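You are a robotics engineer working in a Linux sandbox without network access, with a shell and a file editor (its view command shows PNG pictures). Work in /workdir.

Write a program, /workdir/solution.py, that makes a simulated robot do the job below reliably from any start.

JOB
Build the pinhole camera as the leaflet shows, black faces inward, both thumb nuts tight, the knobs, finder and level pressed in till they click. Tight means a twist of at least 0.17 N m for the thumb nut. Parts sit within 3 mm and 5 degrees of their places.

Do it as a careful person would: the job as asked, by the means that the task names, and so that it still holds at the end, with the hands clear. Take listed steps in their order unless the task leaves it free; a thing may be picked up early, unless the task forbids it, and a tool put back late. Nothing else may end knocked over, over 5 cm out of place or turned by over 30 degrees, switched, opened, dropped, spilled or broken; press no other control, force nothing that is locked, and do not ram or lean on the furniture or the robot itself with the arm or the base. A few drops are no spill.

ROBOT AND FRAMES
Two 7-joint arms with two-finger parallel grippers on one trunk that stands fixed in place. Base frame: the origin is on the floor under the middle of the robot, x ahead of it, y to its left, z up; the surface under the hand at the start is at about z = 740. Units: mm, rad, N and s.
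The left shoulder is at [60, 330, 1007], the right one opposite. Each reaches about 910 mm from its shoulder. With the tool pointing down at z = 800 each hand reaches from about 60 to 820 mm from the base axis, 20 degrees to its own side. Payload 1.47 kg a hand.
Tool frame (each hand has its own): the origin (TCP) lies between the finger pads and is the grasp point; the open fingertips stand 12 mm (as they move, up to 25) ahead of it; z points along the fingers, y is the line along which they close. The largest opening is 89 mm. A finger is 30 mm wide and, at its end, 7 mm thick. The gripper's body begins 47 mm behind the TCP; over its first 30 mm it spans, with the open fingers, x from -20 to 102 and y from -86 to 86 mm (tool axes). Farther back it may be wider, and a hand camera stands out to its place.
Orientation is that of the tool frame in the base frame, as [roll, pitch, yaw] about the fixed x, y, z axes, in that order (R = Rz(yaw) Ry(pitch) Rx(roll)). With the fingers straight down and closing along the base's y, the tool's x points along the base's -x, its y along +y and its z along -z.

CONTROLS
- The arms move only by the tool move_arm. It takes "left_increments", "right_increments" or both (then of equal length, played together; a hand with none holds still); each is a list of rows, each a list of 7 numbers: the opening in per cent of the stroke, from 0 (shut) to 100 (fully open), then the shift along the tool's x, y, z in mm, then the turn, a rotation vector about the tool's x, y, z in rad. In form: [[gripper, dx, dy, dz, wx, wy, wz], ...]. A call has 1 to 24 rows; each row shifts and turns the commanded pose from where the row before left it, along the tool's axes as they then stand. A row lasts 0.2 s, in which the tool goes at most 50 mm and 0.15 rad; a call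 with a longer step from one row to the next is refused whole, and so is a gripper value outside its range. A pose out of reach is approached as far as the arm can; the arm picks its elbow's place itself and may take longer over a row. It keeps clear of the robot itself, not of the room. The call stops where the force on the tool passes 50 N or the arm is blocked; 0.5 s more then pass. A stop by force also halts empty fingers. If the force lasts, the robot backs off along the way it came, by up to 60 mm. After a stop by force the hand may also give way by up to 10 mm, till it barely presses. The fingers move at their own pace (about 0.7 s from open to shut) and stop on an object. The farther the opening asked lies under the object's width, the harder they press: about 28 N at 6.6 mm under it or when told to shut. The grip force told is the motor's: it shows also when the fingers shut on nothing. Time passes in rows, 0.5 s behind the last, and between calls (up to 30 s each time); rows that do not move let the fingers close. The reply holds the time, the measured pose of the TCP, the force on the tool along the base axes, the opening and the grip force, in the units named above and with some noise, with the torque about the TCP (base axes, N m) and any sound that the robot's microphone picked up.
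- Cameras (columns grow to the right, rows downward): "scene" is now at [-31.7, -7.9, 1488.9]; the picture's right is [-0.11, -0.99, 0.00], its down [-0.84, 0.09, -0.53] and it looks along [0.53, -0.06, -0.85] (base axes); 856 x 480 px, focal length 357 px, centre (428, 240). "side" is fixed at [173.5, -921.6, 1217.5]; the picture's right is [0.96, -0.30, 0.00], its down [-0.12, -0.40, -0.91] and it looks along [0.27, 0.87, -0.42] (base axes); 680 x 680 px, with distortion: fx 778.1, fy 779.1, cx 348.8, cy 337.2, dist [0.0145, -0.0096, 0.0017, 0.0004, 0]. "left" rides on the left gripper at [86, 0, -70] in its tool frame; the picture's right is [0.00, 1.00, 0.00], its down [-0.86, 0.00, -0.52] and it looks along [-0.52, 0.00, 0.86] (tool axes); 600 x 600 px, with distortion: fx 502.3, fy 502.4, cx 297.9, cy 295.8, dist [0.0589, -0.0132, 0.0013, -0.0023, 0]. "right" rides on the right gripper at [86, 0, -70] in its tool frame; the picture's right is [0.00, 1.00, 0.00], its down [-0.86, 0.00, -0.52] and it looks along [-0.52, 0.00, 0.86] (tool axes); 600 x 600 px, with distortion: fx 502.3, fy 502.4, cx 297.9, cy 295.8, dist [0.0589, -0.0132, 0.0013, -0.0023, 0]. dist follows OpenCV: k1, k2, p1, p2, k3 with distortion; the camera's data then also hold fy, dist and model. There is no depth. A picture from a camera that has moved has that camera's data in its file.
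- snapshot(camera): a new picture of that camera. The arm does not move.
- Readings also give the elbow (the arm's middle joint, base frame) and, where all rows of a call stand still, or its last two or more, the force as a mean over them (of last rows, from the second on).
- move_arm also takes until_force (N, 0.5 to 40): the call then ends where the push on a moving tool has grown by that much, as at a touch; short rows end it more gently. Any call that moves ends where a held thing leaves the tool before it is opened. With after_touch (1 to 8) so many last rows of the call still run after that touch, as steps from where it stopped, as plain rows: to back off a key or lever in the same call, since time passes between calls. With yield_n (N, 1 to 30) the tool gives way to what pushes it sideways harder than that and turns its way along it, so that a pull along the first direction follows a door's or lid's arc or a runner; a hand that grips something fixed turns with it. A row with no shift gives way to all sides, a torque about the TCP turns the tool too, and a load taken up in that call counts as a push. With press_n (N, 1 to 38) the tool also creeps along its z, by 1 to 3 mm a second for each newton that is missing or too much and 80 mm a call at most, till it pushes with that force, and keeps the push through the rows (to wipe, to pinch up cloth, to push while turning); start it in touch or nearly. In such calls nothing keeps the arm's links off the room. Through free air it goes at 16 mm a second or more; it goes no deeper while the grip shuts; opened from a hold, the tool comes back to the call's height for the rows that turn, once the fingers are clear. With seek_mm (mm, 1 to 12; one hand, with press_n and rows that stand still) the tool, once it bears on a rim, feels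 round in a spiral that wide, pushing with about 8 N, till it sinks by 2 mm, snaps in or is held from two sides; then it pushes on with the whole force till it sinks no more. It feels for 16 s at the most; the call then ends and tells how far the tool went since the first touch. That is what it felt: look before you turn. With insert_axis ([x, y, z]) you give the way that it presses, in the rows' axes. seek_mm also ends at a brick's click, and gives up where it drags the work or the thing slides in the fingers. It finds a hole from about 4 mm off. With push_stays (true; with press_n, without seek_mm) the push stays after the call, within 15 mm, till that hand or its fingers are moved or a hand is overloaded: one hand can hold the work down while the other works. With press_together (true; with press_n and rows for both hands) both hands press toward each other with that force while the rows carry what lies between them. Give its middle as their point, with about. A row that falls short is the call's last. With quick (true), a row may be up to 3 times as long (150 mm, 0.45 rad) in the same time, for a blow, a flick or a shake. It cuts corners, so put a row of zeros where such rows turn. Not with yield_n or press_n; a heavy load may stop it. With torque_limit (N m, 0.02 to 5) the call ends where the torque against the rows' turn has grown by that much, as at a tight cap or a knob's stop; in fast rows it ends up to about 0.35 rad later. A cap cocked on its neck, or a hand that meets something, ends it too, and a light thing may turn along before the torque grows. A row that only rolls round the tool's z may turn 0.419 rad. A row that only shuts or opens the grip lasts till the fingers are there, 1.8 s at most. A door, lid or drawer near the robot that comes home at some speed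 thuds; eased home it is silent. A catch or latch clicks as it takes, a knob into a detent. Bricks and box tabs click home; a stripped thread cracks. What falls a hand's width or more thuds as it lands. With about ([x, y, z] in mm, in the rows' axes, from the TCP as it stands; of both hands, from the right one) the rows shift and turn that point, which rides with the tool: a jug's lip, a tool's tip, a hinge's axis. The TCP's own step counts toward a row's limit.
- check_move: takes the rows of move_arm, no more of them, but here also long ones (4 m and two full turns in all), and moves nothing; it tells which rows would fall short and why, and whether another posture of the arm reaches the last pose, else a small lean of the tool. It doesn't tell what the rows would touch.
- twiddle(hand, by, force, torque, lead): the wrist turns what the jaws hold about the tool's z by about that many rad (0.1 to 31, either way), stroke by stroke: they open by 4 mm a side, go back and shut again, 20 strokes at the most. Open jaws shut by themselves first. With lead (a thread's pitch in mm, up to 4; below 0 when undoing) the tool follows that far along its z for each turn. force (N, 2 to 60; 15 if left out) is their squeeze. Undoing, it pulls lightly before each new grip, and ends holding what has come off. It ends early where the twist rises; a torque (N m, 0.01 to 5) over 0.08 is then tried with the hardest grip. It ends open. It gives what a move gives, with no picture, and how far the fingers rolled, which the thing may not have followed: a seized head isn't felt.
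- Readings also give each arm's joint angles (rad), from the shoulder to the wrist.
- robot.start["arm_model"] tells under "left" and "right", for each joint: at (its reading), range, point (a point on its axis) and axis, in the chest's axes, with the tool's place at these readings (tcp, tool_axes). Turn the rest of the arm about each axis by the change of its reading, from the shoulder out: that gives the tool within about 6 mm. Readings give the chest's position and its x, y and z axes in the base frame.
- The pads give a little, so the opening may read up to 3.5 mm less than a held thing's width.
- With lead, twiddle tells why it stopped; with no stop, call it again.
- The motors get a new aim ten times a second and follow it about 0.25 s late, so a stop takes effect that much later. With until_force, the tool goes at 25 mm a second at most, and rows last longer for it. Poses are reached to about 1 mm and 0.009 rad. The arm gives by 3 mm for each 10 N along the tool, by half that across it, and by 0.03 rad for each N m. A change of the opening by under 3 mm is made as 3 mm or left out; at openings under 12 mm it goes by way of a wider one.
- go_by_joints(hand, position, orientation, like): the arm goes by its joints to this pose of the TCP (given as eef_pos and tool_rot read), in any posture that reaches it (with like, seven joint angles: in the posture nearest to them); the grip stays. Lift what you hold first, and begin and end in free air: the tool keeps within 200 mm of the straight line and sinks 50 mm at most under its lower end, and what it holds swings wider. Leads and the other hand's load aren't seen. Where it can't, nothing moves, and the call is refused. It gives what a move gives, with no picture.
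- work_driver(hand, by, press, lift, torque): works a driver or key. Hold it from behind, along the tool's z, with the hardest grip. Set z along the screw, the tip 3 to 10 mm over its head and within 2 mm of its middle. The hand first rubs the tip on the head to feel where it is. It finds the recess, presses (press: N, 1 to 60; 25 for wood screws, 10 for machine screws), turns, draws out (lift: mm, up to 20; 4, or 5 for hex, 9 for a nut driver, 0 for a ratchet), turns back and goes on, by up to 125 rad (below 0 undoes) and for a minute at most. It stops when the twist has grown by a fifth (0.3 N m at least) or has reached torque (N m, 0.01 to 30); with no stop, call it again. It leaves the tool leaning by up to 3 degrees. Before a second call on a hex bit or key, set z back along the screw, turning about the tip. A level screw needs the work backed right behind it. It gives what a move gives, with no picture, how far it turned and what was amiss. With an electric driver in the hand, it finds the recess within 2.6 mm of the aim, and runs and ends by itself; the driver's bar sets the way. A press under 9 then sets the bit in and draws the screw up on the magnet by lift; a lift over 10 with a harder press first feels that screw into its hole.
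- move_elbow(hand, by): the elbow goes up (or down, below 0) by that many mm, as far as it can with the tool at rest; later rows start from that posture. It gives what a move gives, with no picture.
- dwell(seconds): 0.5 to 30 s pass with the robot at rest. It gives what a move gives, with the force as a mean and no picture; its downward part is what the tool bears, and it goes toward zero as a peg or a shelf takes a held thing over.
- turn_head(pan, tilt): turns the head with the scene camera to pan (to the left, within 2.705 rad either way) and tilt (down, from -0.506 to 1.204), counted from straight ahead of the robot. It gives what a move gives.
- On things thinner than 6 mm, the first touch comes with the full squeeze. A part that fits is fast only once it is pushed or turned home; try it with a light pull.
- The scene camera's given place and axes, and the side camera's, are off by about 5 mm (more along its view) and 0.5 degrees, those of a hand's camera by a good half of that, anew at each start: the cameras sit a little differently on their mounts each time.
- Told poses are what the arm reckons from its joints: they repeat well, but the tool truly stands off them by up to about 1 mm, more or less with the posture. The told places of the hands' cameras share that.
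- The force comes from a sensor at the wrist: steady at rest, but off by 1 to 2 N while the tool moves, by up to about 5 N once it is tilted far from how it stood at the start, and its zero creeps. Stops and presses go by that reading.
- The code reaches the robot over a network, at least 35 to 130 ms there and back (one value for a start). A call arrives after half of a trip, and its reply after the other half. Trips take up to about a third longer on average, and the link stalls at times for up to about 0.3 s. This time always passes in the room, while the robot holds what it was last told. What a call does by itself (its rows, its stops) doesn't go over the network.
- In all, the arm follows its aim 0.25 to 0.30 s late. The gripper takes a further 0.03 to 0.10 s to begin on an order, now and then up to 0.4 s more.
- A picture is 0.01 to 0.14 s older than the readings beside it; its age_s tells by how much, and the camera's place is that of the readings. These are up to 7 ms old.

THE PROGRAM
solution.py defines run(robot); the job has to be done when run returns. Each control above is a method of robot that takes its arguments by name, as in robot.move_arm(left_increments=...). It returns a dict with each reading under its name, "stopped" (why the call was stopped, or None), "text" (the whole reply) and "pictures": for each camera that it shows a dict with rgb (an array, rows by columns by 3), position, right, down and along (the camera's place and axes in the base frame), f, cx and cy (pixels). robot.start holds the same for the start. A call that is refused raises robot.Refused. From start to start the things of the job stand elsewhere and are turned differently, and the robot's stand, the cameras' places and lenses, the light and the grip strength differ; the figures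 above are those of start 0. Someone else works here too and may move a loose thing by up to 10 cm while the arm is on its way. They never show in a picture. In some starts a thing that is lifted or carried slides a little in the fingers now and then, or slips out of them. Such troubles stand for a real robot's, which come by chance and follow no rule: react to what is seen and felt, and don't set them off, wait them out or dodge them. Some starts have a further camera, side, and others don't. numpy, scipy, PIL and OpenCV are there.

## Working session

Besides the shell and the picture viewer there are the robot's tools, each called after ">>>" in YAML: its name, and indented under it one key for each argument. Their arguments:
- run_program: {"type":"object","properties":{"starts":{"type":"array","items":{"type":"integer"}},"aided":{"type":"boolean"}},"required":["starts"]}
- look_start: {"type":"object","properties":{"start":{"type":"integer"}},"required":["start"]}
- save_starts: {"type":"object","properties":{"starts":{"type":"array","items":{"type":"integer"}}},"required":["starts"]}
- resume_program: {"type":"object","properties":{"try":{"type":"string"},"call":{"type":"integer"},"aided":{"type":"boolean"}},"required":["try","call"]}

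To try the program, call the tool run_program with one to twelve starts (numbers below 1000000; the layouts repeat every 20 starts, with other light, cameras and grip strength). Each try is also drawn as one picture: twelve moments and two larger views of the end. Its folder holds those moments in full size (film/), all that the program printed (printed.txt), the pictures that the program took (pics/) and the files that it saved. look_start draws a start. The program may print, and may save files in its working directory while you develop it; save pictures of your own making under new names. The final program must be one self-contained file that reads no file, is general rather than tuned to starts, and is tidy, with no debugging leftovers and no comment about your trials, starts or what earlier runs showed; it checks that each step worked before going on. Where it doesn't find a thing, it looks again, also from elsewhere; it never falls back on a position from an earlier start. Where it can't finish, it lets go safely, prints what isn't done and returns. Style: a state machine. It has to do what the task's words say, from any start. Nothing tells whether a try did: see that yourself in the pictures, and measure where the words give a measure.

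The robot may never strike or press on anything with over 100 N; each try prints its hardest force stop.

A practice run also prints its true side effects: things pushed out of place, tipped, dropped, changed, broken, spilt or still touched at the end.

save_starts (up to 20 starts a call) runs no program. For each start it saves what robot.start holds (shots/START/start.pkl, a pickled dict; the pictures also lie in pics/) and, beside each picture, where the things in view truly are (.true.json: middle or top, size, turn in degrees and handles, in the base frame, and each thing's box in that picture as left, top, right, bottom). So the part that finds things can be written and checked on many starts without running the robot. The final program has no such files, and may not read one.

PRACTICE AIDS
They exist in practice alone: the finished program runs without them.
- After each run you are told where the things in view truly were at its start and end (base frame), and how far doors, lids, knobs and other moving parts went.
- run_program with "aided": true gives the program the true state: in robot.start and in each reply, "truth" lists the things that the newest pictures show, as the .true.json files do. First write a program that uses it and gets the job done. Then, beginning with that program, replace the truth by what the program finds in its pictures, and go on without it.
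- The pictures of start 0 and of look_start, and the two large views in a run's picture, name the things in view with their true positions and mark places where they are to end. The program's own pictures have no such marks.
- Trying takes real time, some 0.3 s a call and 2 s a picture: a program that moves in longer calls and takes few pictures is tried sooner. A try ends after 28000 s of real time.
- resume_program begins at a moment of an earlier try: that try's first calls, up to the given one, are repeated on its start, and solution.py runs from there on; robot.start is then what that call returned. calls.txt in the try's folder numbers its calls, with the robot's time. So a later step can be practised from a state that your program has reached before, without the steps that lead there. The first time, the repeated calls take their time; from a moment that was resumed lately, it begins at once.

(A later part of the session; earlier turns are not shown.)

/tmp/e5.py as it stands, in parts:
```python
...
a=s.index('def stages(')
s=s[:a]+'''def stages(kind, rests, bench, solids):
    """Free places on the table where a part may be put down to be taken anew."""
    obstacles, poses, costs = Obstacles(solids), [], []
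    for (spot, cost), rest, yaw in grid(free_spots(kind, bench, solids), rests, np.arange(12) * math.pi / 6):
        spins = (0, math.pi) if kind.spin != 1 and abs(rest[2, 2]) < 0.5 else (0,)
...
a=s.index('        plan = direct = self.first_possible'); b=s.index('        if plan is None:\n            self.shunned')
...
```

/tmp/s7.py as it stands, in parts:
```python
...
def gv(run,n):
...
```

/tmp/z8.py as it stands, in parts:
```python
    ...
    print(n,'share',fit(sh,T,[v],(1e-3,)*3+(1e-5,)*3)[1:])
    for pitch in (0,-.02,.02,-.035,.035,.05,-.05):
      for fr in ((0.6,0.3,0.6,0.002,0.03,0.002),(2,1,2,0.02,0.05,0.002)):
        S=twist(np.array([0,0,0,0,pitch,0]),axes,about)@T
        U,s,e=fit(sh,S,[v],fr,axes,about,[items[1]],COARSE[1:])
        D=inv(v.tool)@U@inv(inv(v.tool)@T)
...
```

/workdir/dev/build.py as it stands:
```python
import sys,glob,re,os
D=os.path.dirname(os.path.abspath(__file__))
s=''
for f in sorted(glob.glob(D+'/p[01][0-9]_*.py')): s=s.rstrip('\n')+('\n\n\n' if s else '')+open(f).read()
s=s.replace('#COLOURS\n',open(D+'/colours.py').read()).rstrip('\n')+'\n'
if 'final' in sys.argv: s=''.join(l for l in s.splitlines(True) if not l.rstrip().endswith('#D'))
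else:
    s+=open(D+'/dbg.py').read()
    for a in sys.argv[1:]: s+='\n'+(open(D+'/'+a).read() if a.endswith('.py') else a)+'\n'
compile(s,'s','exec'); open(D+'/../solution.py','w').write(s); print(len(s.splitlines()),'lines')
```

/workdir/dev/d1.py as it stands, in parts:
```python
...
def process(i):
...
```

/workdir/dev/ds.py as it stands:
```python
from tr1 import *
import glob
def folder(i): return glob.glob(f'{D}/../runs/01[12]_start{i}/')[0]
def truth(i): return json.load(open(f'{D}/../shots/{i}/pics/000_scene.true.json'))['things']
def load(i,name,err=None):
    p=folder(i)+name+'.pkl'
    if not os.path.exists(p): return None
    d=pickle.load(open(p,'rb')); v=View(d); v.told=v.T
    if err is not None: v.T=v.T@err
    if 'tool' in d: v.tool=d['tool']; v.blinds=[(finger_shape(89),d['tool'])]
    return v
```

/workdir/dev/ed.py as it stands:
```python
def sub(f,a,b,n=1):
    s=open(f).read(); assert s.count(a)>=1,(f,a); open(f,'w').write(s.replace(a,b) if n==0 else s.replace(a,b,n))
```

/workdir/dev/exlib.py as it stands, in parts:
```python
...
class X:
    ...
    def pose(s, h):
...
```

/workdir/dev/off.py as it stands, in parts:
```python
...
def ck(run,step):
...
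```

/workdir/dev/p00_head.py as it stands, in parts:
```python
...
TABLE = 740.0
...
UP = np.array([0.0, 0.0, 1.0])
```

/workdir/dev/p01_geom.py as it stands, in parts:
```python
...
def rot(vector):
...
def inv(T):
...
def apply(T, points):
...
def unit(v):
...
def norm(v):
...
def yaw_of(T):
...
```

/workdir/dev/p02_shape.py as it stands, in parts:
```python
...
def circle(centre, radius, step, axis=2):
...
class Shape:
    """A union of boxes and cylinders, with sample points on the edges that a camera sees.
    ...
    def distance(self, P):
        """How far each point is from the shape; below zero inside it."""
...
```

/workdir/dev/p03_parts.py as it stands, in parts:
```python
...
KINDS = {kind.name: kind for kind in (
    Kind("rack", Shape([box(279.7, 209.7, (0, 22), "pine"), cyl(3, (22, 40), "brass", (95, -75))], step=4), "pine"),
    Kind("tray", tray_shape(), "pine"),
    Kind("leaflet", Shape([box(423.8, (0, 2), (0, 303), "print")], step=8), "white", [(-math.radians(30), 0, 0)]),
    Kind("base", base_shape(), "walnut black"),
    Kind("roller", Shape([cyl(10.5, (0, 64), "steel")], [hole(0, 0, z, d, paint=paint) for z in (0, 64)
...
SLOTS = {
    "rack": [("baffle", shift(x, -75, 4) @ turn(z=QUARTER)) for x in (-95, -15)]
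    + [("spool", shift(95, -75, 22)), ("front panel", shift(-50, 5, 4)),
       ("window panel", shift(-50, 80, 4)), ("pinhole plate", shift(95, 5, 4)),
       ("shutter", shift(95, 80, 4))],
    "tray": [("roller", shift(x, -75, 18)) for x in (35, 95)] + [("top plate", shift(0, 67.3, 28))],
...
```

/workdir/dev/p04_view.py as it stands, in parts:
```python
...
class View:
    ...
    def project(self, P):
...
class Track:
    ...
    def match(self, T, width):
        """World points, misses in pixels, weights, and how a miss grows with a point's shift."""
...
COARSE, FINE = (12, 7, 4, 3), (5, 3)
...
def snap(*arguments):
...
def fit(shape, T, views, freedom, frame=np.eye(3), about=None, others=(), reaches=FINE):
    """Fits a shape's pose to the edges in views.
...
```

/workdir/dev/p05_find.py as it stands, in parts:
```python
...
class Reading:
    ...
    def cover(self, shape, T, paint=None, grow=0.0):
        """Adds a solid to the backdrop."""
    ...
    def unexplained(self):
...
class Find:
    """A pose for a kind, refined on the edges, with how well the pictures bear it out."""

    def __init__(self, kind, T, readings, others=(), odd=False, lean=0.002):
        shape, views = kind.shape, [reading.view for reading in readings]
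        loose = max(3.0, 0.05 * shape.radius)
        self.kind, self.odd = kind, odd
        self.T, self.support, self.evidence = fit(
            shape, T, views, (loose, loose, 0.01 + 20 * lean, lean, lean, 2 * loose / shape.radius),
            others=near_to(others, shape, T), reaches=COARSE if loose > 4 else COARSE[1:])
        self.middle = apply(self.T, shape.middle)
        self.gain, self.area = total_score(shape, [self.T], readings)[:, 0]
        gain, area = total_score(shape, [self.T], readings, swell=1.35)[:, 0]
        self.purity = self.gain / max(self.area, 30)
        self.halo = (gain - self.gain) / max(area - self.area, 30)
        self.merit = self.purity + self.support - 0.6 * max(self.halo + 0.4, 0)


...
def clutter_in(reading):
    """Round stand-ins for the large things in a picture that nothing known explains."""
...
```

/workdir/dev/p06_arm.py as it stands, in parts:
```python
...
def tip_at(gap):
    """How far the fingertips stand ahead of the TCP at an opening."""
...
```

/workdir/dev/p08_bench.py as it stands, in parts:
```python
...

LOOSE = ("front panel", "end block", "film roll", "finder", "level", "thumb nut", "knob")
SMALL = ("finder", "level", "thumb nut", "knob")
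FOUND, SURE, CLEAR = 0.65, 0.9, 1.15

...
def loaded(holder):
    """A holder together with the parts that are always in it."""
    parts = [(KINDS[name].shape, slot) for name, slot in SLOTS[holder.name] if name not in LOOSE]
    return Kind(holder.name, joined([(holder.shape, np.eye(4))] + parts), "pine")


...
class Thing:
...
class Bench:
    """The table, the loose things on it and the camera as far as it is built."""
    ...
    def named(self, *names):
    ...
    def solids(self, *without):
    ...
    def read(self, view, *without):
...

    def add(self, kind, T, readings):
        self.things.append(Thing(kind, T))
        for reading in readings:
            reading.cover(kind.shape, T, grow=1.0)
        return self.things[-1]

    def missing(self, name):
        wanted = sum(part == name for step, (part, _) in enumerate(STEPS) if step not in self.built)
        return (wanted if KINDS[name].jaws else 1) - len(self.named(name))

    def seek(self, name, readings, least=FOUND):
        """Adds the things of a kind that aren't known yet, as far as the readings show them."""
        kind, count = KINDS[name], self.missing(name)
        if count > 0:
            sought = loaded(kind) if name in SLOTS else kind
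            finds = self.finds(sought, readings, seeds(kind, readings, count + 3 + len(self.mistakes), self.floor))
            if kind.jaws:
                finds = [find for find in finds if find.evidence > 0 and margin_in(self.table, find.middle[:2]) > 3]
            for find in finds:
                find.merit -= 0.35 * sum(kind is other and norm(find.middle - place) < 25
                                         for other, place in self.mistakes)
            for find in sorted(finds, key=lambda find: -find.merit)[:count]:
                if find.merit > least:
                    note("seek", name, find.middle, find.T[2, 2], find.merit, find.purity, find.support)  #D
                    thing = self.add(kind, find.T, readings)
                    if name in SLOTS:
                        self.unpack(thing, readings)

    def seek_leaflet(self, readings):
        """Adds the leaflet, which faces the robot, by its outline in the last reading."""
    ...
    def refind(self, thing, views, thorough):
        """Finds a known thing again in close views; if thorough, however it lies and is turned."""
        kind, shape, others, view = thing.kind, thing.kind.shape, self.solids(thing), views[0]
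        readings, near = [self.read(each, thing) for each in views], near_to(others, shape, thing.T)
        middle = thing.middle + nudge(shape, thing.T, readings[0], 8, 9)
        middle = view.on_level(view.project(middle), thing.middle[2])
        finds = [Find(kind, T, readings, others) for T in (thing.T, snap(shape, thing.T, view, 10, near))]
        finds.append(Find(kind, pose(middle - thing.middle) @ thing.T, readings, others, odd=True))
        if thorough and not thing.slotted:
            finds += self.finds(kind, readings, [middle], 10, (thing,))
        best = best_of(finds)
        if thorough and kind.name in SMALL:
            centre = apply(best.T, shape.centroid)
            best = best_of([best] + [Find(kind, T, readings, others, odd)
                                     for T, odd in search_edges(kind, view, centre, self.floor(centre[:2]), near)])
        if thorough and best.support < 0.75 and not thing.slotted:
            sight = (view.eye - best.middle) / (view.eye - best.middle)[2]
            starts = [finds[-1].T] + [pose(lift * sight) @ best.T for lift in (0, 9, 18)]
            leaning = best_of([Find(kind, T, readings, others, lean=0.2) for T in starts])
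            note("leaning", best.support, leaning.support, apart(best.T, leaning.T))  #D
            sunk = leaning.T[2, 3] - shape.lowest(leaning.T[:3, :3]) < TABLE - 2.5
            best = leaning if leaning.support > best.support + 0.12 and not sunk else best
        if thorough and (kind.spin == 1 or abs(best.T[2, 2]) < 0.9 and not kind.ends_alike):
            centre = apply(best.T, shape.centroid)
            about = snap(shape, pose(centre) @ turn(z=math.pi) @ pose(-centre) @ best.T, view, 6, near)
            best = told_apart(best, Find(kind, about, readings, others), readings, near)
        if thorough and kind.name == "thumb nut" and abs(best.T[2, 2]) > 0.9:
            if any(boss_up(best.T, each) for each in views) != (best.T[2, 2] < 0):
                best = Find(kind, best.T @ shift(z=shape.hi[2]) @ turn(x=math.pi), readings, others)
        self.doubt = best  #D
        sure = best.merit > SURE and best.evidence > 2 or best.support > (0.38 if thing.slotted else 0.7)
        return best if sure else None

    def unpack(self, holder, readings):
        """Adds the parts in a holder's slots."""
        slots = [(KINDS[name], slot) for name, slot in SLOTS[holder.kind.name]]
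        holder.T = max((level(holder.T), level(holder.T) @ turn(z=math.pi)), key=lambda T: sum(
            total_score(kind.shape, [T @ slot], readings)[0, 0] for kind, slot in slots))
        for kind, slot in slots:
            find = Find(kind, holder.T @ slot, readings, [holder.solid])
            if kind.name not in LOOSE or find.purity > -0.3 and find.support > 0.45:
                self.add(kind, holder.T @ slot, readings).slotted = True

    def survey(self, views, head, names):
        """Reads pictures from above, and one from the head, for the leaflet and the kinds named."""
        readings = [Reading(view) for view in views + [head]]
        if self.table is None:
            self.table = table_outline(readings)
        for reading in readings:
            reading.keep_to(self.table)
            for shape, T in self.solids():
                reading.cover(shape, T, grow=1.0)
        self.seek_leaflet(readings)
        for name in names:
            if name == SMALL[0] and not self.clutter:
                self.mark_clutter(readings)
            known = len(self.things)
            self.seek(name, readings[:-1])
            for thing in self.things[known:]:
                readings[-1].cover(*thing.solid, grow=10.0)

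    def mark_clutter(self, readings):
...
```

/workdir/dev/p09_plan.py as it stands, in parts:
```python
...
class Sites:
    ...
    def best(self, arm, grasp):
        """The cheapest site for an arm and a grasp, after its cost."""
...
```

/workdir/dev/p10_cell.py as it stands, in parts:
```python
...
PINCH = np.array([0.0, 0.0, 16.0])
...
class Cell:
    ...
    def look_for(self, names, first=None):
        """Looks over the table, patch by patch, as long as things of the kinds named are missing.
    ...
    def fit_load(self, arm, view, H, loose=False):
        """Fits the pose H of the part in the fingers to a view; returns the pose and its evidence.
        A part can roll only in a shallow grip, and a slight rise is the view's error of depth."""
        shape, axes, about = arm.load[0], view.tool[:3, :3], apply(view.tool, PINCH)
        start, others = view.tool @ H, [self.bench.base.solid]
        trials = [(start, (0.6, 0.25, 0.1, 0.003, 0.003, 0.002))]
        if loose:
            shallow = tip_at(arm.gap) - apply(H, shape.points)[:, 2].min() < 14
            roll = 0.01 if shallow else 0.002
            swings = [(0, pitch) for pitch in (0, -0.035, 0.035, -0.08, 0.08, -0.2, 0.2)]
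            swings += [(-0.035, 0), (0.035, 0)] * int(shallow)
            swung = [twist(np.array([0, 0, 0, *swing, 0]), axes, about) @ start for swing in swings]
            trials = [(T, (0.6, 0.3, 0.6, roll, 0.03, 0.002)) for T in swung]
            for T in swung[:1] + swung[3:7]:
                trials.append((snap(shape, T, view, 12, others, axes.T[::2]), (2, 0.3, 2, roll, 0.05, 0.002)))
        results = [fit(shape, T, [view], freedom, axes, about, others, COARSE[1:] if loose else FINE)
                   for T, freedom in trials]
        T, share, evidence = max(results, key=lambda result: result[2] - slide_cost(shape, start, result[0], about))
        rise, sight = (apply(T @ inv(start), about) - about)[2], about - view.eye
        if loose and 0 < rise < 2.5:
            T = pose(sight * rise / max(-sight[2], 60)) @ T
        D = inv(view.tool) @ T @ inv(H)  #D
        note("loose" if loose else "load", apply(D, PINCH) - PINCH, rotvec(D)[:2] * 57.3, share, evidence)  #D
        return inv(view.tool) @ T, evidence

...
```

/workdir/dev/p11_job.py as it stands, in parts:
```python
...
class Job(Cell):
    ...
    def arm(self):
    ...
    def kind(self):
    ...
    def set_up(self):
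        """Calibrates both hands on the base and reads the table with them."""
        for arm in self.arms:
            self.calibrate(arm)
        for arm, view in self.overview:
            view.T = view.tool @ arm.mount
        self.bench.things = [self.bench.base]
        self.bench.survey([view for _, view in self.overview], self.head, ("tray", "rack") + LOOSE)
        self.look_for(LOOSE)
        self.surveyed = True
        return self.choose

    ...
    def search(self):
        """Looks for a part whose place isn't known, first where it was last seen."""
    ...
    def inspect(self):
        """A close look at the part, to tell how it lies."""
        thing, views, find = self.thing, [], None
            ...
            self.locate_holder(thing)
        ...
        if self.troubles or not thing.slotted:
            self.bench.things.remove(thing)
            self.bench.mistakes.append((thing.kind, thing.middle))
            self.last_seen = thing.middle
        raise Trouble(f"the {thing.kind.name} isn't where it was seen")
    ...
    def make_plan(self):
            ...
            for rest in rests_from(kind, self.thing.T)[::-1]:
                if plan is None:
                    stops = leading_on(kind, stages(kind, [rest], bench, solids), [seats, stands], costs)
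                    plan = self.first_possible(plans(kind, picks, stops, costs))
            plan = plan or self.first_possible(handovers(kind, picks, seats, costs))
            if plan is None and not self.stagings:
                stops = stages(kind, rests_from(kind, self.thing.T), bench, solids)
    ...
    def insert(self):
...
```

```bash
cd /workdir/dev; export OMP_NUM_THREADS=1; sed -i 's/\[items\[1\]\]/[(Shape(*items[1][0]),items[1][1])]/; s/(0,-.02,.02,-.035,.035,.05,-.05)/(0,-.035,.035)/' /tmp/z8.py; python /tmp/z8.py; sed -n '/^def calibrate/,$p' p04_view.py
```

```text
left [ 84.36  -4.42 -72.16] [-24.41 -24.39  87.61]
right [ 85.62   2.   -72.47] [-24.04 -24.02  87.21]
25 share (0.465419678328901, 17.680442174951715)
    0 [ 1.34 -0.03 -1.39] [0.07 0.09] foot [ 1.43 -0.11 -1.42] 0.63 31.5    0 [ 1.74 -0.02 -1.83] [0.11 0.02] foot [ 1.76 -0.14 -1.84] 0.65 33.6
    -0.035 [ 1.25 -0.02 -1.3 ] [0.07 0.05] foot [ 1.31 -0.1  -1.32] 0.62 30.6    -0.035 [ 1.7  -0.01 -1.79] [0.12 0.  ] foot [ 1.71 -0.14 -1.79] 0.65 33.2
    0.035 [-0.05 -0.   -0.48] [0.06 1.63] foot [ 1.62 -0.07 -1.  ] 0.56 24.7    0.035 [ 1.75 -0.01 -1.84] [0.12 0.03] foot [ 1.78 -0.14 -1.85] 0.65 33.5
34 share (0.3848614678172664, 11.720627246893372)
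    0 [ 1.7  -0.12 -1.71] [-0.06  0.24] foot [ 1.95 -0.06 -1.77] 0.60 28.1    0 [ 2.51 -0.22 -2.63] [-0.13  0.03] foot [ 2.53 -0.08 -2.64] 0.66 35.2
    -0.035 [ 1.44 -0.11 -1.39] [-0.06  0.25] foot [ 1.71 -0.04 -1.46] 0.58 25.9    -0.035 [ 2.44 -0.22 -2.57] [-0.13  0.01] foot [ 2.45 -0.08 -2.57] 0.66 34.9
    0.035 [ 0.08 -0.06 -0.9 ] [-0.01  2.24] foot [ 2.39 -0.05 -1.54] 0.63 31.7    0.035 [ 2.52 -0.22 -2.65] [-0.14  0.04] foot [ 2.57 -0.08 -2.66] 0.66 35.1
49 share (0.3845979068638139, 11.535142089339075)
    0 [ 1.7  -0.11 -1.74] [-0.02  0.16] foot [ 1.87 -0.08 -1.78] 0.63 32.2    0 [ 2.38 -0.14 -2.49] [-0.02  0.01] foot [ 2.39 -0.12 -2.49] 0.69 37.6
    -0.035 [ 1.61 -0.1  -1.65] [-0.03  0.12] foot [ 1.74 -0.07 -1.68] 0.62 31.3    -0.035 [ 2.35 -0.14 -2.46] [-0.02  0.01] foot [ 2.36 -0.11 -2.46] 0.68 37.4
    0.035 [-0.28 -0.04 -0.55] [0.01 2.03] foot [ 1.82 -0.05 -1.12] 0.60 29.3    0.035 [ 2.38 -0.14 -2.5 ] [-0.02  0.02] foot [ 2.4  -0.12 -2.5 ] 0.69 37.6
82 share (0.6915959497637794, 41.85264444175572)
    0 [ 0.26 -0.01 -0.3 ] [-0.03 -0.11] foot [ 0.16  0.01 -0.27] 0.70 43.3    0 [ 0.32 -0.02 -0.36] [-0.06 -0.13] foot [ 0.21  0.03 -0.32] 0.70 43.3
    -0.035 [ 0.24 -0.01 -0.29] [-0.03 -0.13] foot [ 0.13  0.01 -0.25] 0.70 43.1    -0.035 [ 0.28 -0.02 -0.33] [-0.05 -0.12] foot [ 0.17  0.03 -0.29] 0.70 43.2
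    0.035 [ 0.25 -0.01 -0.3 ] [-0.03 -0.09] foot [ 0.17  0.02 -0.27] 0.70 43.3    0.035 [ 0.3  -0.02 -0.35] [-0.05 -0.12] foot [ 0.2   0.03 -0.32] 0.70 43.3
def calibrate(shape, T, views, mount, offsets):
    """Fits how a hand's camera sits on its mount to views of a thing that stands on the table.

    offsets are the shifts of the camera that lay the thing roughly on its picture in each view.
    Returns the camera's pose in the tool frame, the thing's pose and the share of edges borne out.
    """
    spreads = [3.5] * 3 + [0.006] * 3 + [10, 10, 0.4, 0.002, 0.002, 0.06] + [0.4] * 3 * len(views)
    stiffness = 1 / np.array(spreads) ** 2
    start, about, total = T, T[:3, 3], np.concatenate([np.zeros(12), *offsets])
    for view, offset in zip(views, offsets):
        view.T = pose(offset) @ view.tool @ mount
    for reach in (9, 7) + FINE:
        tracks = [(k, Track(view, shape, T, (), reach)) for k, view in enumerate(views)]
        tracks = [(k, track) for k, track in tracks if len(track.P)]
        for width in (0.7 * reach, 0.45 * reach, 0.3 * reach):
            H, b = np.diag(stiffness), stiffness * total
            for k, track in tracks:
                W, miss, weight, g = track.match(T, width)
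                R, J = track.view.T[:3, :3], np.zeros((len(W), len(spreads)))
                J[:, :6] = -np.hstack([g @ R, cross(W - track.view.eye, g) @ R])
                J[:, 6:12] = np.hstack([g, cross(W - about, g)])
                J[:, 12 + 3 * k:15 + 3 * k] = -g
                weight = weight / (0.5 * width) ** 2 / 3
                H, b = H + (J.T * weight) @ J, b + J.T @ (weight * miss)
            total = total - np.linalg.solve(H, b)
            error, T = pose(total[:3], rot(total[3:6])), twist(total[6:12], np.eye(3), about) @ start
            for view, offset in zip(views, total[12:].reshape(-1, 3)):
                view.T = pose(offset) @ view.tool @ mount @ error
    return mount @ error, T, float(np.mean([t.match(T, 1.5)[2].mean() for _, t in tracks] or 0.0))
```

```bash
cd /workdir/dev; export OMP_NUM_THREADS=1; cat > /tmp/z9.py <<'E'
import sys,re; sys.path.insert(0,'/workdir/dev'); sys.path.insert(0,'/tmp')
from off import *
from s7 import gv
for run in sys.argv[1:]:
    out={'left':[],'right':[]}; want=None
    for l in open(f'/workdir/runs/{run}/log.txt'):
        m=re.match(r'plan (.*?) (STAGE)? ?(left|right)',l)
        if m: name,hand=m[1].strip(),m[3]
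        if l.startswith('gap'): want=True
        m=re.match(r'pic v(\d+)_sight',l)
        if m and want:
            want=False
            if name in('roller','baffle','thumb nut','level','knob','finder','pinhole plate'): continue
            v,items=gv(run,int(m[1])); sh=KINDS[name].shape; T=items[0][1]; axes=v.tool[:3,:3]; about=apply(v.tool,PINCH)
            U,s,e=fit(sh,T,[v],(3,1,3,0.003,0.02,0.003),axes,about,[(Shape(*items[1][0]),items[1][1])],COARSE[1:])
            d=(apply(U@inv(T),about)-about)@unit(about-v.eye)
            out[hand].append('%s %.1f'%(name[:4],d))
    print(run[-2:],'L:',' '.join(out['left']),'\n   R:',' '.join(out['right']),flush=True)
E
(python /tmp/z9.py -q 036_start{64..69} > /tmp/o1 &  python /tmp/z9.py -q 036_start{70..75} > /tmp/o2; wait); cat /tmp/o1 /tmp/o2; sed -n '/^def finger_shape/,/^class/p' p0[2346]*.py | head -70
```

```text
64 L: film -0.8 spoo -0.5 end  0.2 fron -0.3 fron -0.0 fron -0.6 wind -0.7 shut 4.4 
   R: end  -0.0 top  -0.7
65 L: film -0.1 spoo -2.6 spoo -3.7 spoo -1.9 spoo -3.5 spoo -2.3 spoo -3.6 spoo -0.4 end  0.0 end  0.0 fron 0.4 wind -0.1 
   R: spoo -0.5 top  -0.2
66 L: fron 0.0 fron -0.5 wind -1.9 
   R: film -1.7 spoo -2.8 end  -0.6 end  0.4 top  -1.3
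67 L: film -0.8 spoo -0.7 end  0.2 wind -0.7 shut 1.7 
   R: end  0.1 fron -0.3 fron 0.1 top  -0.2
68 L: film -1.3 spoo -0.2 end  -0.1 end  0.2 fron -0.0 fron 0.1 fron -0.0 wind -1.1 shut 5.2 
   R: top  -0.5
69 L: fron -0.2 fron -0.8 fron -0.5 wind -1.7 
   R: film -2.6 spoo -2.0 end  -0.4 end  0.3 top  -1.1 shut 2.5
70 L: film -0.8 spoo -0.7 end  0.2 end  -0.4 
   R: 
71 L: film -1.5 spoo -0.9 end  0.1 fron -0.2 wind -0.8 shut 3.2 
   R: end  0.2 fron 0.1 top  -0.1
72 L: film -0.8 spoo -0.6 fron -0.0 fron -0.5 wind -1.3 shut 2.5 
   R: end  -0.6 end  -0.3 top  -1.3
73 L: film -0.3 spoo -0.3 end  0.4 end  0.1 fron -0.2 fron 0.1 fron 0.0 wind -0.9 shut 1.9 
   R: top  -0.0
74 L: film -2.3 spoo -1.8 end  0.2 fron -0.8 wind -2.7 shut 2.0 
   R: end  -1.0 top  -0.2
75 L: film -1.3 spoo -1.0 fron 0.0 fron -0.1 wind -1.2 
   R: end  0.0 end  -0.0
def finger_shape(gap):
    """What the fingers hide from the hand's own camera."""
    tip = tip_at(gap) + 1.2
    layers = ((0, 14, 8.5), (14, 40, 17), (40, 70, 42))
    return Shape([box(35, (k * max(gap / 2 - 1.6, gap / 4), k * (gap / 2 + thick)), (tip - far, tip - near), "black")
                  for k in BOTH for near, far, thick in layers], step=50)


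@functools.lru_cache(maxsize=64)
def hand_shape(gap):
    """A hand and its wrist, for the other hand to keep clear of."""
    body = [box(50, 0.74 * gap + 108, (-100, -20), "black"), box((0, 106), 64, (-125, -47), "black"),
            cyl(120, (-330, -75), "black")]
    return Shape(finger_shape(gap).solids + body, step=50)


def between(A, B, count):
    """Poses at even steps from A, which is left out, to B."""
    swing = rotvec(A[:3, :3].T @ B[:3, :3])
    return [pose(A[:3, 3] + t * (B[:3, 3] - A[:3, 3]), A[:3, :3] @ rot(t * swing))
            for t in np.arange(1, count + 1) / count]


def raised(T, by):
    return shift(z=by) @ T


class Chain:
```

```bash
cd /workdir/dev; export OMP_NUM_THREADS=1; cp -r . ../old8 2>/dev/null; python - <<'E'
from ed import sub
# foot's line of sight, roll by the length of the contact
sub('p10_cell.py','''            shallow = tip_at(arm.gap) - apply(H, shape.points)[:, 2].min() < 14
            roll = 0.01 if shallow else 0.002
''','''            _, y, z = apply(H, shape.points).T
            pinched = z[(np.abs(y) > arm.load_width / 2 - 1) & (z < tip_at(arm.gap))]
            shallow = len(pinched) == 0 or np.ptp(pinched) < 14
            roll = 0.01 if shallow else 0.002
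''')
sub('p10_cell.py','''        rise, sight = (apply(T @ inv(start), about) - about)[2], about - view.eye
        if loose and 0 < rise < 2.5:
            T = pose(sight * rise / max(-sight[2], 60)) @ T
''','''        rise, points = (apply(T @ inv(start), about) - about)[2], apply(T, shape.points)
        if loose and 0 < rise < 3.5:
            sight = points[points[:, 2] < points[:, 2].min() + 3].mean(0) - view.eye
            T = pose(sight * rise / max(-sight[2], 60)) @ T
''')
# slots
sub('p08_bench.py','''    def add(self, kind, T, readings):
        self.things.append(Thing(kind, T))
        for reading in readings:
            reading.cover(kind.shape, T, grow=1.0)
        return self.things[-1]
''','''    def add(self, kind, T, readings):
        """Adds a thing. One that stands upright at one of its slots is taken to be in it."""
        thing = Thing(kind, T)
        for holder in self.named(*SLOTS):
            for name, slot in SLOTS[holder.kind.name]:
                if name == kind.name and abs(T[2, 2]) > 0.99 and norm((holder.T @ slot - T)[:2, 3]) < 15:
                    thing.T, thing.slotted = holder.T @ slot, True
        self.things.append(thing)
        for reading in readings:
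            reading.cover(*thing.solid, grow=1.0)
        return thing

    def forget(self, thing):
        """Drops a thing that may have been a mistake."""
        self.things.remove(thing)
        self.mistakes.append((thing.kind, thing.middle))
''')
sub('p08_bench.py','''                self.add(kind, holder.T @ slot, readings).slotted = True
''','''                self.add(kind, holder.T @ slot, readings)
''')
sub('p08_bench.py','''                find.merit -= 0.35 * sum(kind is other and norm(find.middle - place) < 25
                                         for other, place in self.mistakes)
''','''                find.merit -= 0.35 * sum(kind is other and norm(find.middle - place) < 25
                                         for other, place in self.mistakes)
                find.merit -= 0.7 * any(shape.distance(apply(inv(T), find.middle)[None])[0] < 12
                                        for shape, T in self.clutter)
''')
sub('p08_bench.py','''        self.seek_leaflet(readings)
        for name in names:
            if name == SMALL[0] and not self.clutter:
                self.mark_clutter(readings)
            known''','''        if not self.named("leaflet"):
            self.seek_leaflet(readings)
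        if names == SMALL:
            self.mark_clutter(readings)
        for name in names:
            known''')
sub('p08_bench.py','''LOOSE = ("front panel", "end block", "film roll", "finder", "level", "thumb nut", "knob")
SMALL = ("finder", "level", "thumb nut", "knob")
''','''LARGE = ("front panel", "end block", "film roll")
SMALL = ("finder", "level", "thumb nut", "knob")
''')
sub('p08_bench.py','if name not in LOOSE]','if name not in LARGE]')
sub('p08_bench.py','if kind.name not in LOOSE or','if kind.name not in LARGE or')
sub('p11_job.py','''        self.bench.survey([view for _, view in self.overview], self.head, ("tray", "rack") + LOOSE)
        self.look_for(LOOSE)
''','''        for names in (("tray", "rack") + LARGE, SMALL):
            self.bench.survey([view for _, view in self.overview], self.head, names)
            self.look_for(names)
''')
sub('p11_job.py','''            self.bench.things.remove(thing)
            self.bench.mistakes.append((thing.kind, thing.middle))
''','''            self.bench.forget(thing)
''')
sub('p11_job.py','''        if plan is None:
            self.shunned = set()
''','''        if plan is None:
            if not self.shunned:
                bench.forget(self.thing)
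            self.shunned = set()
''')
# a slab in its slot
sub('p05_find.py','''others=(), odd=False, lean=0.002):''','''others=(), odd=False, lean=0.002, spin=1.0):''')
sub('p05_find.py','''lean, lean, 2 * loose / shape.radius),''','''lean, lean, 2 * spin * loose / shape.radius),''')
sub('p08_bench.py','''        finds = [Find(kind, T, readings, others) for T in (thing.T, snap(shape, thing.T, view, 10, near))]
        finds.append(Find(kind, pose(middle - thing.middle) @ thing.T, readings, others, odd=True))
''','''        wedged = thing.slotted and kind.spin == 2
        starts = thing.T, snap(shape, thing.T, view, 10, near), pose(middle - thing.middle) @ thing.T
        finds = [Find(kind, T, readings, others, T is starts[-1], *(0.02, 0.04) * wedged) for T in starts]
''')
sub('p08_bench.py','''        self.doubt = best  #D
''','''        if wedged:
            best.T = pose(apply(best.T, 9 * UP) - 9 * UP, rot(yaw_of(best.T) * UP))
        self.doubt = best  #D
''')
E
grep -n "LOOSE" p*.py d1.py; grep -n "load_width" p*.py; cat d1.py
```

```text
d1.py:13:    b=Bench(); b.survey(views,load(i,'scene'),('tray','rack','base')+LOOSE); return b,views
p06_arm.py:130:    load is the shape in the fingers, load_width wide, with its pose in that frame.
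p06_arm.py:140:        self.load, self.load_width, self.way_back = None, 0.0, []
p06_arm.py:166:        if self.load and self.gap < self.load_width - 1.6:
p10_cell.py:229:            pinched = z[(np.abs(y) > arm.load_width / 2 - 1) & (z < tip_at(arm.gap))]
p11_job.py:213:        arm.load_width = min(arm.gap, width)
from ds import *
import sys,time
M=pickle.load(open('mounts.pkl','rb'))
REC=[]
_f=Bench.finds
def finds(self,kind,*a,**k):
    global FOUND
    import lib0; lib0.FOUND=-9; r=_f(self,kind,*a,**k); lib0.FOUND=FOUND
    REC.append((kind.name,self.missing(kind.name),r)); return [f for f in r if f.merit>FOUND]
Bench.finds=finds
def process(i):
    views=[load(i,f'{h}_{n}',M[i,h]) for h in HANDS for n in('s0','s1')]
    b=Bench(); b.survey(views,load(i,'scene'),('tray','rack','base')+LOOSE); return b,views
if __name__=='__main__':
  out={}
  for i in map(int,sys.argv[1:]):
    REC.clear(); t=time.time(); b,views=process(i); t=time.time()-t
    tr=truth_items(truth(i)); s=f'{i} {t:.0f}s cl{[(int(T[0,3]),int(T[1,3]),int(sh.hi[0])) for sh,T in b.clutter]}'
    for name,n,r in REC:
        k=KINDS[name]; s+=f' |{name[:7]}'
        for j,f in enumerate(r[:n+1]):
            e=[(apart(f.T@Lk@pose(k.shape.middle),T@pose(k.shape.middle))) for kk,Ts in tr if kk is k for T in Ts for Lk in (k.likenesses() if name!='rack' else [np.eye(4),turn(z=math.pi)])]
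            e=min(e,key=lambda x:x[0]+10*x[1]) if e else (0,0)
            if j<n: s+=f' {f.merit:.2f}'+(f'!{e[0]:.0f}/{math.degrees(e[1]):.0f}' if e[0]>6 or e[1]>.2 else '')
            elif f.merit>.4: s+=f' ({f.merit:.2f})'
    print(s,[n for n in KINDS if b.missing(n)],flush=True)
    pickle.dump(([(t.kind.name,t.T) for t in b.things],[(sh.hi[0],T) for sh,T in b.clutter],b.table),open(f'/tmp/bench{i}.pkl','wb'))
```

```bash
cd /workdir/dev; export OMP_NUM_THREADS=1; python - <<'E'
from ed import sub
sub('p08_bench.py','''        wedged = thing.slotted and kind.spin == 2
        starts = thing.T, snap(shape, thing.T, view, 10, near), pose(middle - thing.middle) @ thing.T
        finds = [Find(kind, T, readings, others, T is starts[-1], *(0.02, 0.04) * wedged) for T in starts]
''','''        play = {"lean": 0.02, "spin": 0.04} if thing.slotted and kind.name in THIN else {}
        finds = [Find(kind, T, readings, others, **play) for T in (thing.T, snap(shape, thing.T, view, 10, near))]
        finds.append(Find(kind, pose(middle - thing.middle) @ thing.T, readings, others, odd=True, **play))
''')
sub('p08_bench.py','''        if wedged:
''','''        if play:
''')
sub('p08_bench.py','''FOUND, SURE''','''THIN = ("pinhole plate", "shutter")
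FOUND, SURE''')
sub('p08_bench.py','''"""Finds a known thing again in close views; if thorough, however it lies and is turned."""''','''"""Finds a known thing again in close views; if thorough, however it lies and is turned.
        A thin plate may lean in its slot: it is then given as the fingers will set it upright."""''')
sub('p08_bench.py','''                if name == kind.name and abs(T[2, 2]) > 0.99 and norm((holder.T @ slot - T)[:2, 3]) < 15:
                    thing.T, thing.slotted = holder.T @ slot, True
''','''                off = inv(holder.T @ slot) @ T
                if (name == kind.name and abs(off[2, 2]) > 0.99 and norm(off[:2, 3]) < 15
                        and (abs(off[0, 0]) > 0.9 or not kind.spin)):
                    thing.T, thing.slotted = holder.T @ slot, True
''')
sub('p08_bench.py','''One that stands upright at one of its slots''','''One that stands in line with one of its slots''')
sub('d1.py',"('tray','rack','base')+LOOSE); return","('tray','rack','base')+LARGE); b.survey(views,load(i,'scene'),SMALL); return")
E
python build.py; cat > /tmp/z10.py <<'E'
import sys,re; sys.path.insert(0,'/workdir/dev'); sys.path.insert(0,'/tmp')
from off import *
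from s7 import gv
for run in sys.argv[1:]:
    L=open(f'/workdir/runs/{run}/log.txt').read()
    for name,step in (('pinhole plate',10),('shutter',18)):
        m=re.search(r'approach %s (.*)\npic v(\d+)'%name,L)
        if not m: continue
        j=ck(run,step); b=j.bench; th=b.named(name)[0]; v,items=gv(run,int(m[2]))
        b.refind(th,[v],False); f=b.doubt; D=inv(th.T)@f.T; O=inv(th.T)@items[0][1]
        print(run[-2:],name[:4],'new',D[:3,3],'%.1f'%(yaw_of(D)*57.3),'mid',apply(inv(th.T),f.middle)[:2],'sup %.2f merit %.2f'%(f.support,f.merit),'| old',O[:3,3],'%.1f'%(yaw_of(O)*57.3),m[1].split()[-2])
E
python /tmp/z10.py -q 036_start{64..75}
```

```text
2870 lines
64 pinh new [ 0.02 -0.1   0.07] 0.1 mid [ 0.15 -0.04] sup 0.79 merit 1.23 | old [ 0.36 -0.06  0.  ] 0.1 0.80
64 shut new [ 0.11 -0.29 -0.13] 0.2 mid [ 0.08 -1.27] sup 0.82 merit 1.44 | old [ 0.2  -1.93 -0.  ] 2.0 0.50
65 pinh new [ 0.32 -1.33  0.23] -0.3 mid [ 0.49 -1.11] sup 0.60 merit 1.13 | old [ 0.64 -1.04  0.  ] -0.5 0.58
65 shut new [0.63 0.43 0.07] -0.3 mid [ 0.99 -0.66] sup 0.63 merit 1.17 | old [ 1.3  -1.14  0.  ] -3.6 0.49
66 pinh new [1.91 0.83 0.12] -0.3 mid [1.44 0.89] sup 0.76 merit 1.31 | old [0.83 0.86 0.  ] -0.4 0.75
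67 pinh new [-0.05  0.16  0.13] 0.1 mid [0.17 0.14] sup 0.77 merit 1.10 | old [0.53 0.16 0.  ] 0.1 0.78
67 shut new [ 0.24 -1.01 -0.17] 0.2 mid [ 0.17 -1.97] sup 0.77 merit 1.47 | old [ 0.27 -2.56 -0.  ] 1.3 0.56
68 pinh new [ 1.54 -0.78  0.09] 0.1 mid [ 1.06 -0.8 ] sup 0.76 merit 1.36 | old [ 0.44 -0.79  0.  ] 0.2 0.74
68 shut new [ 1.53 -0.32  0.02] 0.0 mid [ 1.36 -1.53] sup 0.80 merit 1.32 | old [ 1.22 -2.18 -0.  ] 2.6 0.54
69 pinh new [-0.13  0.48  0.24] 0.1 mid [-0.01  0.47] sup 0.77 merit 1.32 | old [-0.1   0.48  0.  ] 0.1 0.76
69 shut new [-0.51  0.32  0.21] 0.2 mid [-0.22 -0.67] sup 0.69 merit 1.29 | old [-0.7 -0.5  0. ] -1.1 0.49
71 pinh new [ 0.44 -0.5   0.09] -0.1 mid [ 0.65 -0.51] sup 0.69 merit 1.09 | old [ 0.98 -0.52  0.  ] -0.1 0.67
71 shut new [ 0.38 -0.59 -0.18] 0.3 mid [ 0.49 -1.65] sup 0.80 merit 1.64 | old [ 0.76 -2.52 -0.  ] 1.6 0.50
72 pinh new [-0.32 -0.13  0.03] -0.1 mid [-0.06 -0.18] sup 0.67 merit 1.13 | old [ 0.28 -0.21 -0.  ] -0.3 0.69
72 shut new [ 0.69 -0.75 -0.16] 0.1 mid [ 0.35 -1.71] sup 0.78 merit 1.42 | old [ 0.03 -2.49 -0.  ] 1.6 0.49
73 pinh new [ 0.63 -0.34  0.11] -0.5 mid [ 0.29 -0.92] sup 0.57 merit 1.09 | old [-0.24 -1.66 -0.  ] 1.2 0.43
73 shut new [ 2.18 -1.18 -0.08] -0.0 mid [ 1.68 -2.14] sup 0.79 merit 1.40 | old [ 1.1 -3.2 -0. ] 0.6 0.54
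74 pinh new [-0.5   0.09  0.12] 0.1 mid [-0.17  0.03] sup 0.62 merit 1.02 | old [0.34 0.05 0.  ] 0.1 0.62
74 shut new [ 0.16 -0.58 -0.03] 0.2 mid [-0.3  -1.63] sup 0.80 merit 1.42 | old [-0.79 -2.51 -0.  ] 1.3 0.54
75 pinh new [ 0.61 -0.83  0.05] -0.4 mid [ 0.29 -1.  ] sup 0.55 merit 1.14 | old [-0.14 -1.18 -0.  ] 3.3 0.49
```

```bash
cd /workdir/dev; export OMP_NUM_THREADS=1; python - <<'E'
from ed import sub
sub('p05_find.py','odd=False, lean=0.002, spin=1.0):','odd=False, roll=0.002, pitch=0.002, spin=1.0):')
sub('p05_find.py','''            shape, T, views, (loose, loose, 0.01 + 20 * lean, lean, lean, 2 * spin * loose / shape.radius),
            others=''','''            shape, T, views, (loose, loose, 0.01 + 20 * pitch, roll, pitch, 2 * spin * loose / shape.radius),
            rot(yaw_of(T) * UP), others=''')
sub('p08_bench.py','{"lean": 0.02, "spin": 0.04}','{"roll": 0.025, "spin": 0.04}')
sub('p08_bench.py','others, lean=0.2)','others, roll=0.2, pitch=0.2)')
E
python build.py; python /tmp/z10.py -q 036_start{65,66,68,73,75}; (python d1.py 20 22 24 26 28 30 32 34 36 38 > /tmp/o1 2>&1 & python d1.py 21 23 25 27 29 31 33 35 37 39 > /tmp/o2 2>&1; wait); grep -hv "^seek" /tmp/o1 /tmp/o2 | cut -c1-300
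```

```text
2870 lines
65 pinh new [ 0.6  -1.33  0.  ] -0.3 mid [ 0.61 -1.11] sup 0.59 merit 1.13 | old [ 0.64 -1.04  0.  ] -0.5 0.58
65 shut new [1.36 0.43 0.02] -0.3 mid [ 1.36 -0.66] sup 0.64 merit 1.19 | old [ 1.3  -1.14  0.  ] -3.6 0.49
66 pinh new [0.8  0.82 0.  ] -0.3 mid [0.79 0.88] sup 0.76 merit 1.27 | old [0.83 0.86 0.  ] -0.4 0.75
68 pinh new [ 0.39 -0.78  0.  ] 0.2 mid [ 0.38 -0.8 ] sup 0.75 merit 1.37 | old [ 0.44 -0.79  0.  ] 0.2 0.74
68 shut new [ 1.15 -0.32  0.02] 0.0 mid [ 1.15 -1.53] sup 0.81 merit 1.33 | old [ 1.22 -2.18 -0.  ] 2.6 0.54
73 pinh new [-0.2  -0.31  0.01] -0.5 mid [-0.21 -0.92] sup 0.58 merit 1.12 | old [-0.24 -1.66 -0.  ] 1.2 0.43
73 shut new [ 1.04 -1.2   0.01] -0.0 mid [ 1.04 -2.15] sup 0.78 merit 1.42 | old [ 1.1 -3.2 -0. ] 0.6 0.54
75 pinh new [-0.13 -0.74  0.  ] -0.4 mid [-0.14 -0.96] sup 0.53 merit 1.10 | old [-0.14 -1.18 -0.  ] 3.3 0.49
20 7s cl[(772, 328, 48), (808, -552, 40), (230, 438, 59)] |tray 1.47 (1.00) |rack 1.68 (0.54) |base 1.72 |end blo 1.63 1.63 (0.50) |film ro 1.56 |finder 0.88 (0.57) |level 1.22 (0.63) |thumb n 1.52 1.51 |knob 1.69 0.64 (1.18) []
22 6s cl[(908, -360, 44), (912, 542, 60)] |tray 1.45 (1.12) |rack 1.61 |base 1.70 |front p 1.48 |end blo 1.61 1.50 (1.21) |film ro 1.42 |finder 0.88 |level 0.98 |thumb n 1.53 1.41 |knob 1.47 1.42 (0.97) []
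24 9s cl[(832, 344, 26), (838, -498, 42)] |tray 1.41 (0.92) |rack 1.61 |base 1.54 (0.57) |front p 1.27 (0.40) |end blo 1.54 1.33 (0.90) |film ro 1.38 |finder 0.81 (0.44) |level 1.00 (0.42) |thumb n 1.37!214/49 1.35 (0.52) |knob 1.60 1.30 (0.62) []
26 7s cl[(776, 418, 59), (814, -454, 43)] |tray 1.46 (1.03) |rack 1.69 |base 1.67 |front p 1.46 (0.71) |end blo 1.58 1.48 (0.66) |film ro 1.57 |finder 0.81 (0.55) |level 1.11 (0.81) |thumb n 1.55 1.40 |knob 1.43 1.11 []
28 9s cl[(770, 482, 47), (806, -401, 43), (254, 562, 60)] |tray 1.38 (1.06) |rack 1.68 |base 1.49 |front p 1.52 (0.66) |end blo 1.47 1.43 (0.75) |film ro 1.33 |finder 0.96 |level 0.91 |thumb n 1.55 1.23 |knob 1.64 1.61 (0.41) []
30 6s cl[(851, -409, 40), (846, 480, 60)] |tray 1.40 (1.12) |rack 1.55 |base 1.60 |front p 0.56!3/179 |end blo 1.41 1.31 |film ro 1.46 |finder 0.95 (0.44) |level 0.91 |thumb n 1.57 1.21 (0.55) |knob 1.42 1.35 (0.90) ['front panel']
32 7s cl[(927, -466, 42), (920, 438, 60)] |tray 1.47 (1.11) |rack 1.54 |base 1.52 |front p 1.42 |end blo 1.55 1.28!2/180 (0.58) |film ro 1.31 |finder 0.85 (0.66) |level 1.05 (0.75) |thumb n 1.36 1.34 (0.70) |knob 1.76 1.50 (1.20) []
34 8s cl[(772, 384, 40), (789, -522, 34), (236, 514, 36)] |tray 1.38 (1.07) |rack 1.70 (0.66) |base 1.73 |front p 1.40 (0.67) |end blo 1.53 1.39 (0.58) |film ro 1.59 |finder 0.54 |level 1.24 (1.08) |thumb n 1.54 1.34 (0.72) |knob 1.43 1.37 (0.52) ['finder']
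36 8s cl[(906, -559, 44), (906, 328, 60)] |tray 1.51 (1.09) |rack 1.69 |base 1.67 |front p 1.41 (0.88) |end blo 1.71 1.64 (1.48) |film ro 1.47 |finder 0.88 |level 1.19 |thumb n 1.56 1.51 (0.73) |knob 1.63 1.62 []
38 6s cl[(910, -502, 41), (907, 387, 60)] |tray 1.48 (1.08) |rack 1.55 |base 1.45 |front p 0.87!32/0 |end blo 1.55 1.33 |film ro 1.46 |finder 0.85 |level 0.83 |thumb n 1.36 1.27 (0.88) |knob 1.54 1.33 (0.93) []
21 6s cl[(768, 534, 47), (802, -354, 38)] |tray 1.42 (1.02) |rack 1.58 |base 1.65 |front p 1.39 (0.75) |end blo 1.75 1.66!3/180 (0.54) |film ro 1.41 |finder 0.86 |level 1.07 |thumb n 1.57 1.35 |knob 1.46 1.39 []
23 7s cl[(911, -455, 40), (894, 440, 60)] |tray 1.52 (1.11) |rack 1.66 |base 1.70 (0.57) |front p 1.41 (0.65) |end blo 1.67 1.50 |film ro 1.43 |finder 1.53 |level 0.94 (0.76) |thumb n 1.54 1.24 (0.71) |knob 1.58 1.16 []
25 9s cl[(766, 544, 37), (800, -350, 28), (224, 426, 60)] |tray 1.36 (1.11) |rack 1.66 |base 1.58 |end blo 1.65 1.42 (0.55) |film ro 1.34 |finder 1.62 |level 0.95 |thumb n 1.52 1.49 (0.49) |knob 1.52 1.45 []
27 8s cl[(842, -353, 38), (848, 538, 60)] |tray 1.39 (1.06) |rack 1.70 |base 1.64 |front p 1.53 (0.86) |end blo 1.69 1.28!2/180 |film ro 1.52 |finder 0.66 (0.60) |level 1.13 (0.49) |thumb n 1.42 1.41 |knob 1.38 1.36 (1.09) []
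29 9s cl[(824, 328, 37), (848, -562, 36)] |tray 1.36 (1.02) |rack 1.47 (1.06) |base 1.53 |front p 1.35!3/180 (0.69) |end blo 1.62 1.42 (0.76) |film ro 1.24 |finder 1.22 |level 1.11 |thumb n 1.34 1.34 (0.63) |knob 1.37 1.09 []
31 8s cl[(896, -407, 40), (890, 476, 60)] |tray 1.42 (1.14) |rack 1.57 |base 1.44 |front p 1.46 |end blo 1.50 1.39 |film ro 1.34 |finder 0.79 |level 0.98 (0.46) |thumb n 1.44 1.42 (1.06) |knob 1.31 1.30 []
33 7s cl[(824, 344, 21), (852, -516, 43)] |tray 1.46 (1.39) |rack 1.63 (1.06) |base 1.62 |front p 1.58 (0.91) |end blo 1.63 1.53 (1.21) |film ro 1.55 |finder 0.86 |level 1.10 |thumb n 1.56 1.33 |knob 1.51 1.28 []
35 10s cl[(828, 344, 21), (850, -514, 42)] |tray 1.39 (1.01) |rack 1.67 |base 1.37 |front p 1.54 (0.83) |end blo 1.51 1.35 (0.75) |film ro 1.08 |finder 0.92 |level 1.35 |thumb n 1.64 1.19 |knob 1.30 1.27 []
37 9s cl[(768, 330, 43), (789, -543, 43)] |tray 1.38 (1.03) |rack 1.57 |base 1.64 |front p 1.48 (0.89) |end blo 1.73 1.35 |film ro 1.30 |finder 0.98 |level 0.96 |thumb n 1.62 1.40 (0.63) |knob 1.43 1.33 (0.41) []
39 7s cl[(871, -402, 43), (852, 498, 60)] |tray 1.36 (1.03) |rack 1.62 |base 1.52 (0.41) |end blo 1.45 1.34 (0.78) |film ro 1.50 |finder 0.75 |level 1.06 (0.63) |thumb n 1.43 1.34 (0.61) |knob 1.52 1.38 (0.81) []
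```

```bash
cd /workdir/dev; export OMP_NUM_THREADS=1; cat > /tmp/z11.py <<'E'
import sys; sys.path.insert(0,'/workdir/dev')
from d1 import *
import lib0
tiles=[]
_m=Bench.mark_clutter
def mc(self,readings):
    for r in readings:
        for place,radius in clutter_in(r):
            if place[0]<300 and all(shape.distance(apply(inv(T), (*place, TABLE + 5))[None])[0] > 25 for shape, T in self.solids()):
                im=r.view.rgb.copy(); u=cv2.resize(r.unexplained().astype(np.uint8),im.shape[1::-1],interpolation=0)>0
                im[u]=im[u]//2+np.array([127,0,0],np.uint8)
                cv2.circle(im,tuple(r.view.project((*place,740)).astype(int).tolist()),5,(255,255,0),-1)
                tiles.append(cv2.resize(im,(600,600*im.shape[0]//im.shape[1])) if im.shape[0]==im.shape[1] else cv2.copyMakeBorder(cv2.resize(im,(600,336)),0,264,0,0,0))
    _m(self,readings)
Bench.mark_clutter=mc
for i in (20,28,34,25): process(i)
print(len(tiles)); tiles=(tiles+[tiles[0]*0]*4)[:4]
cv2.imwrite('/workdir/v/a.png',np.vstack([np.hstack(tiles[:2]),np.hstack(tiles[2:])])[...,::-1])
E
python /tmp/z11.py | tail -1
```

```text
4
```

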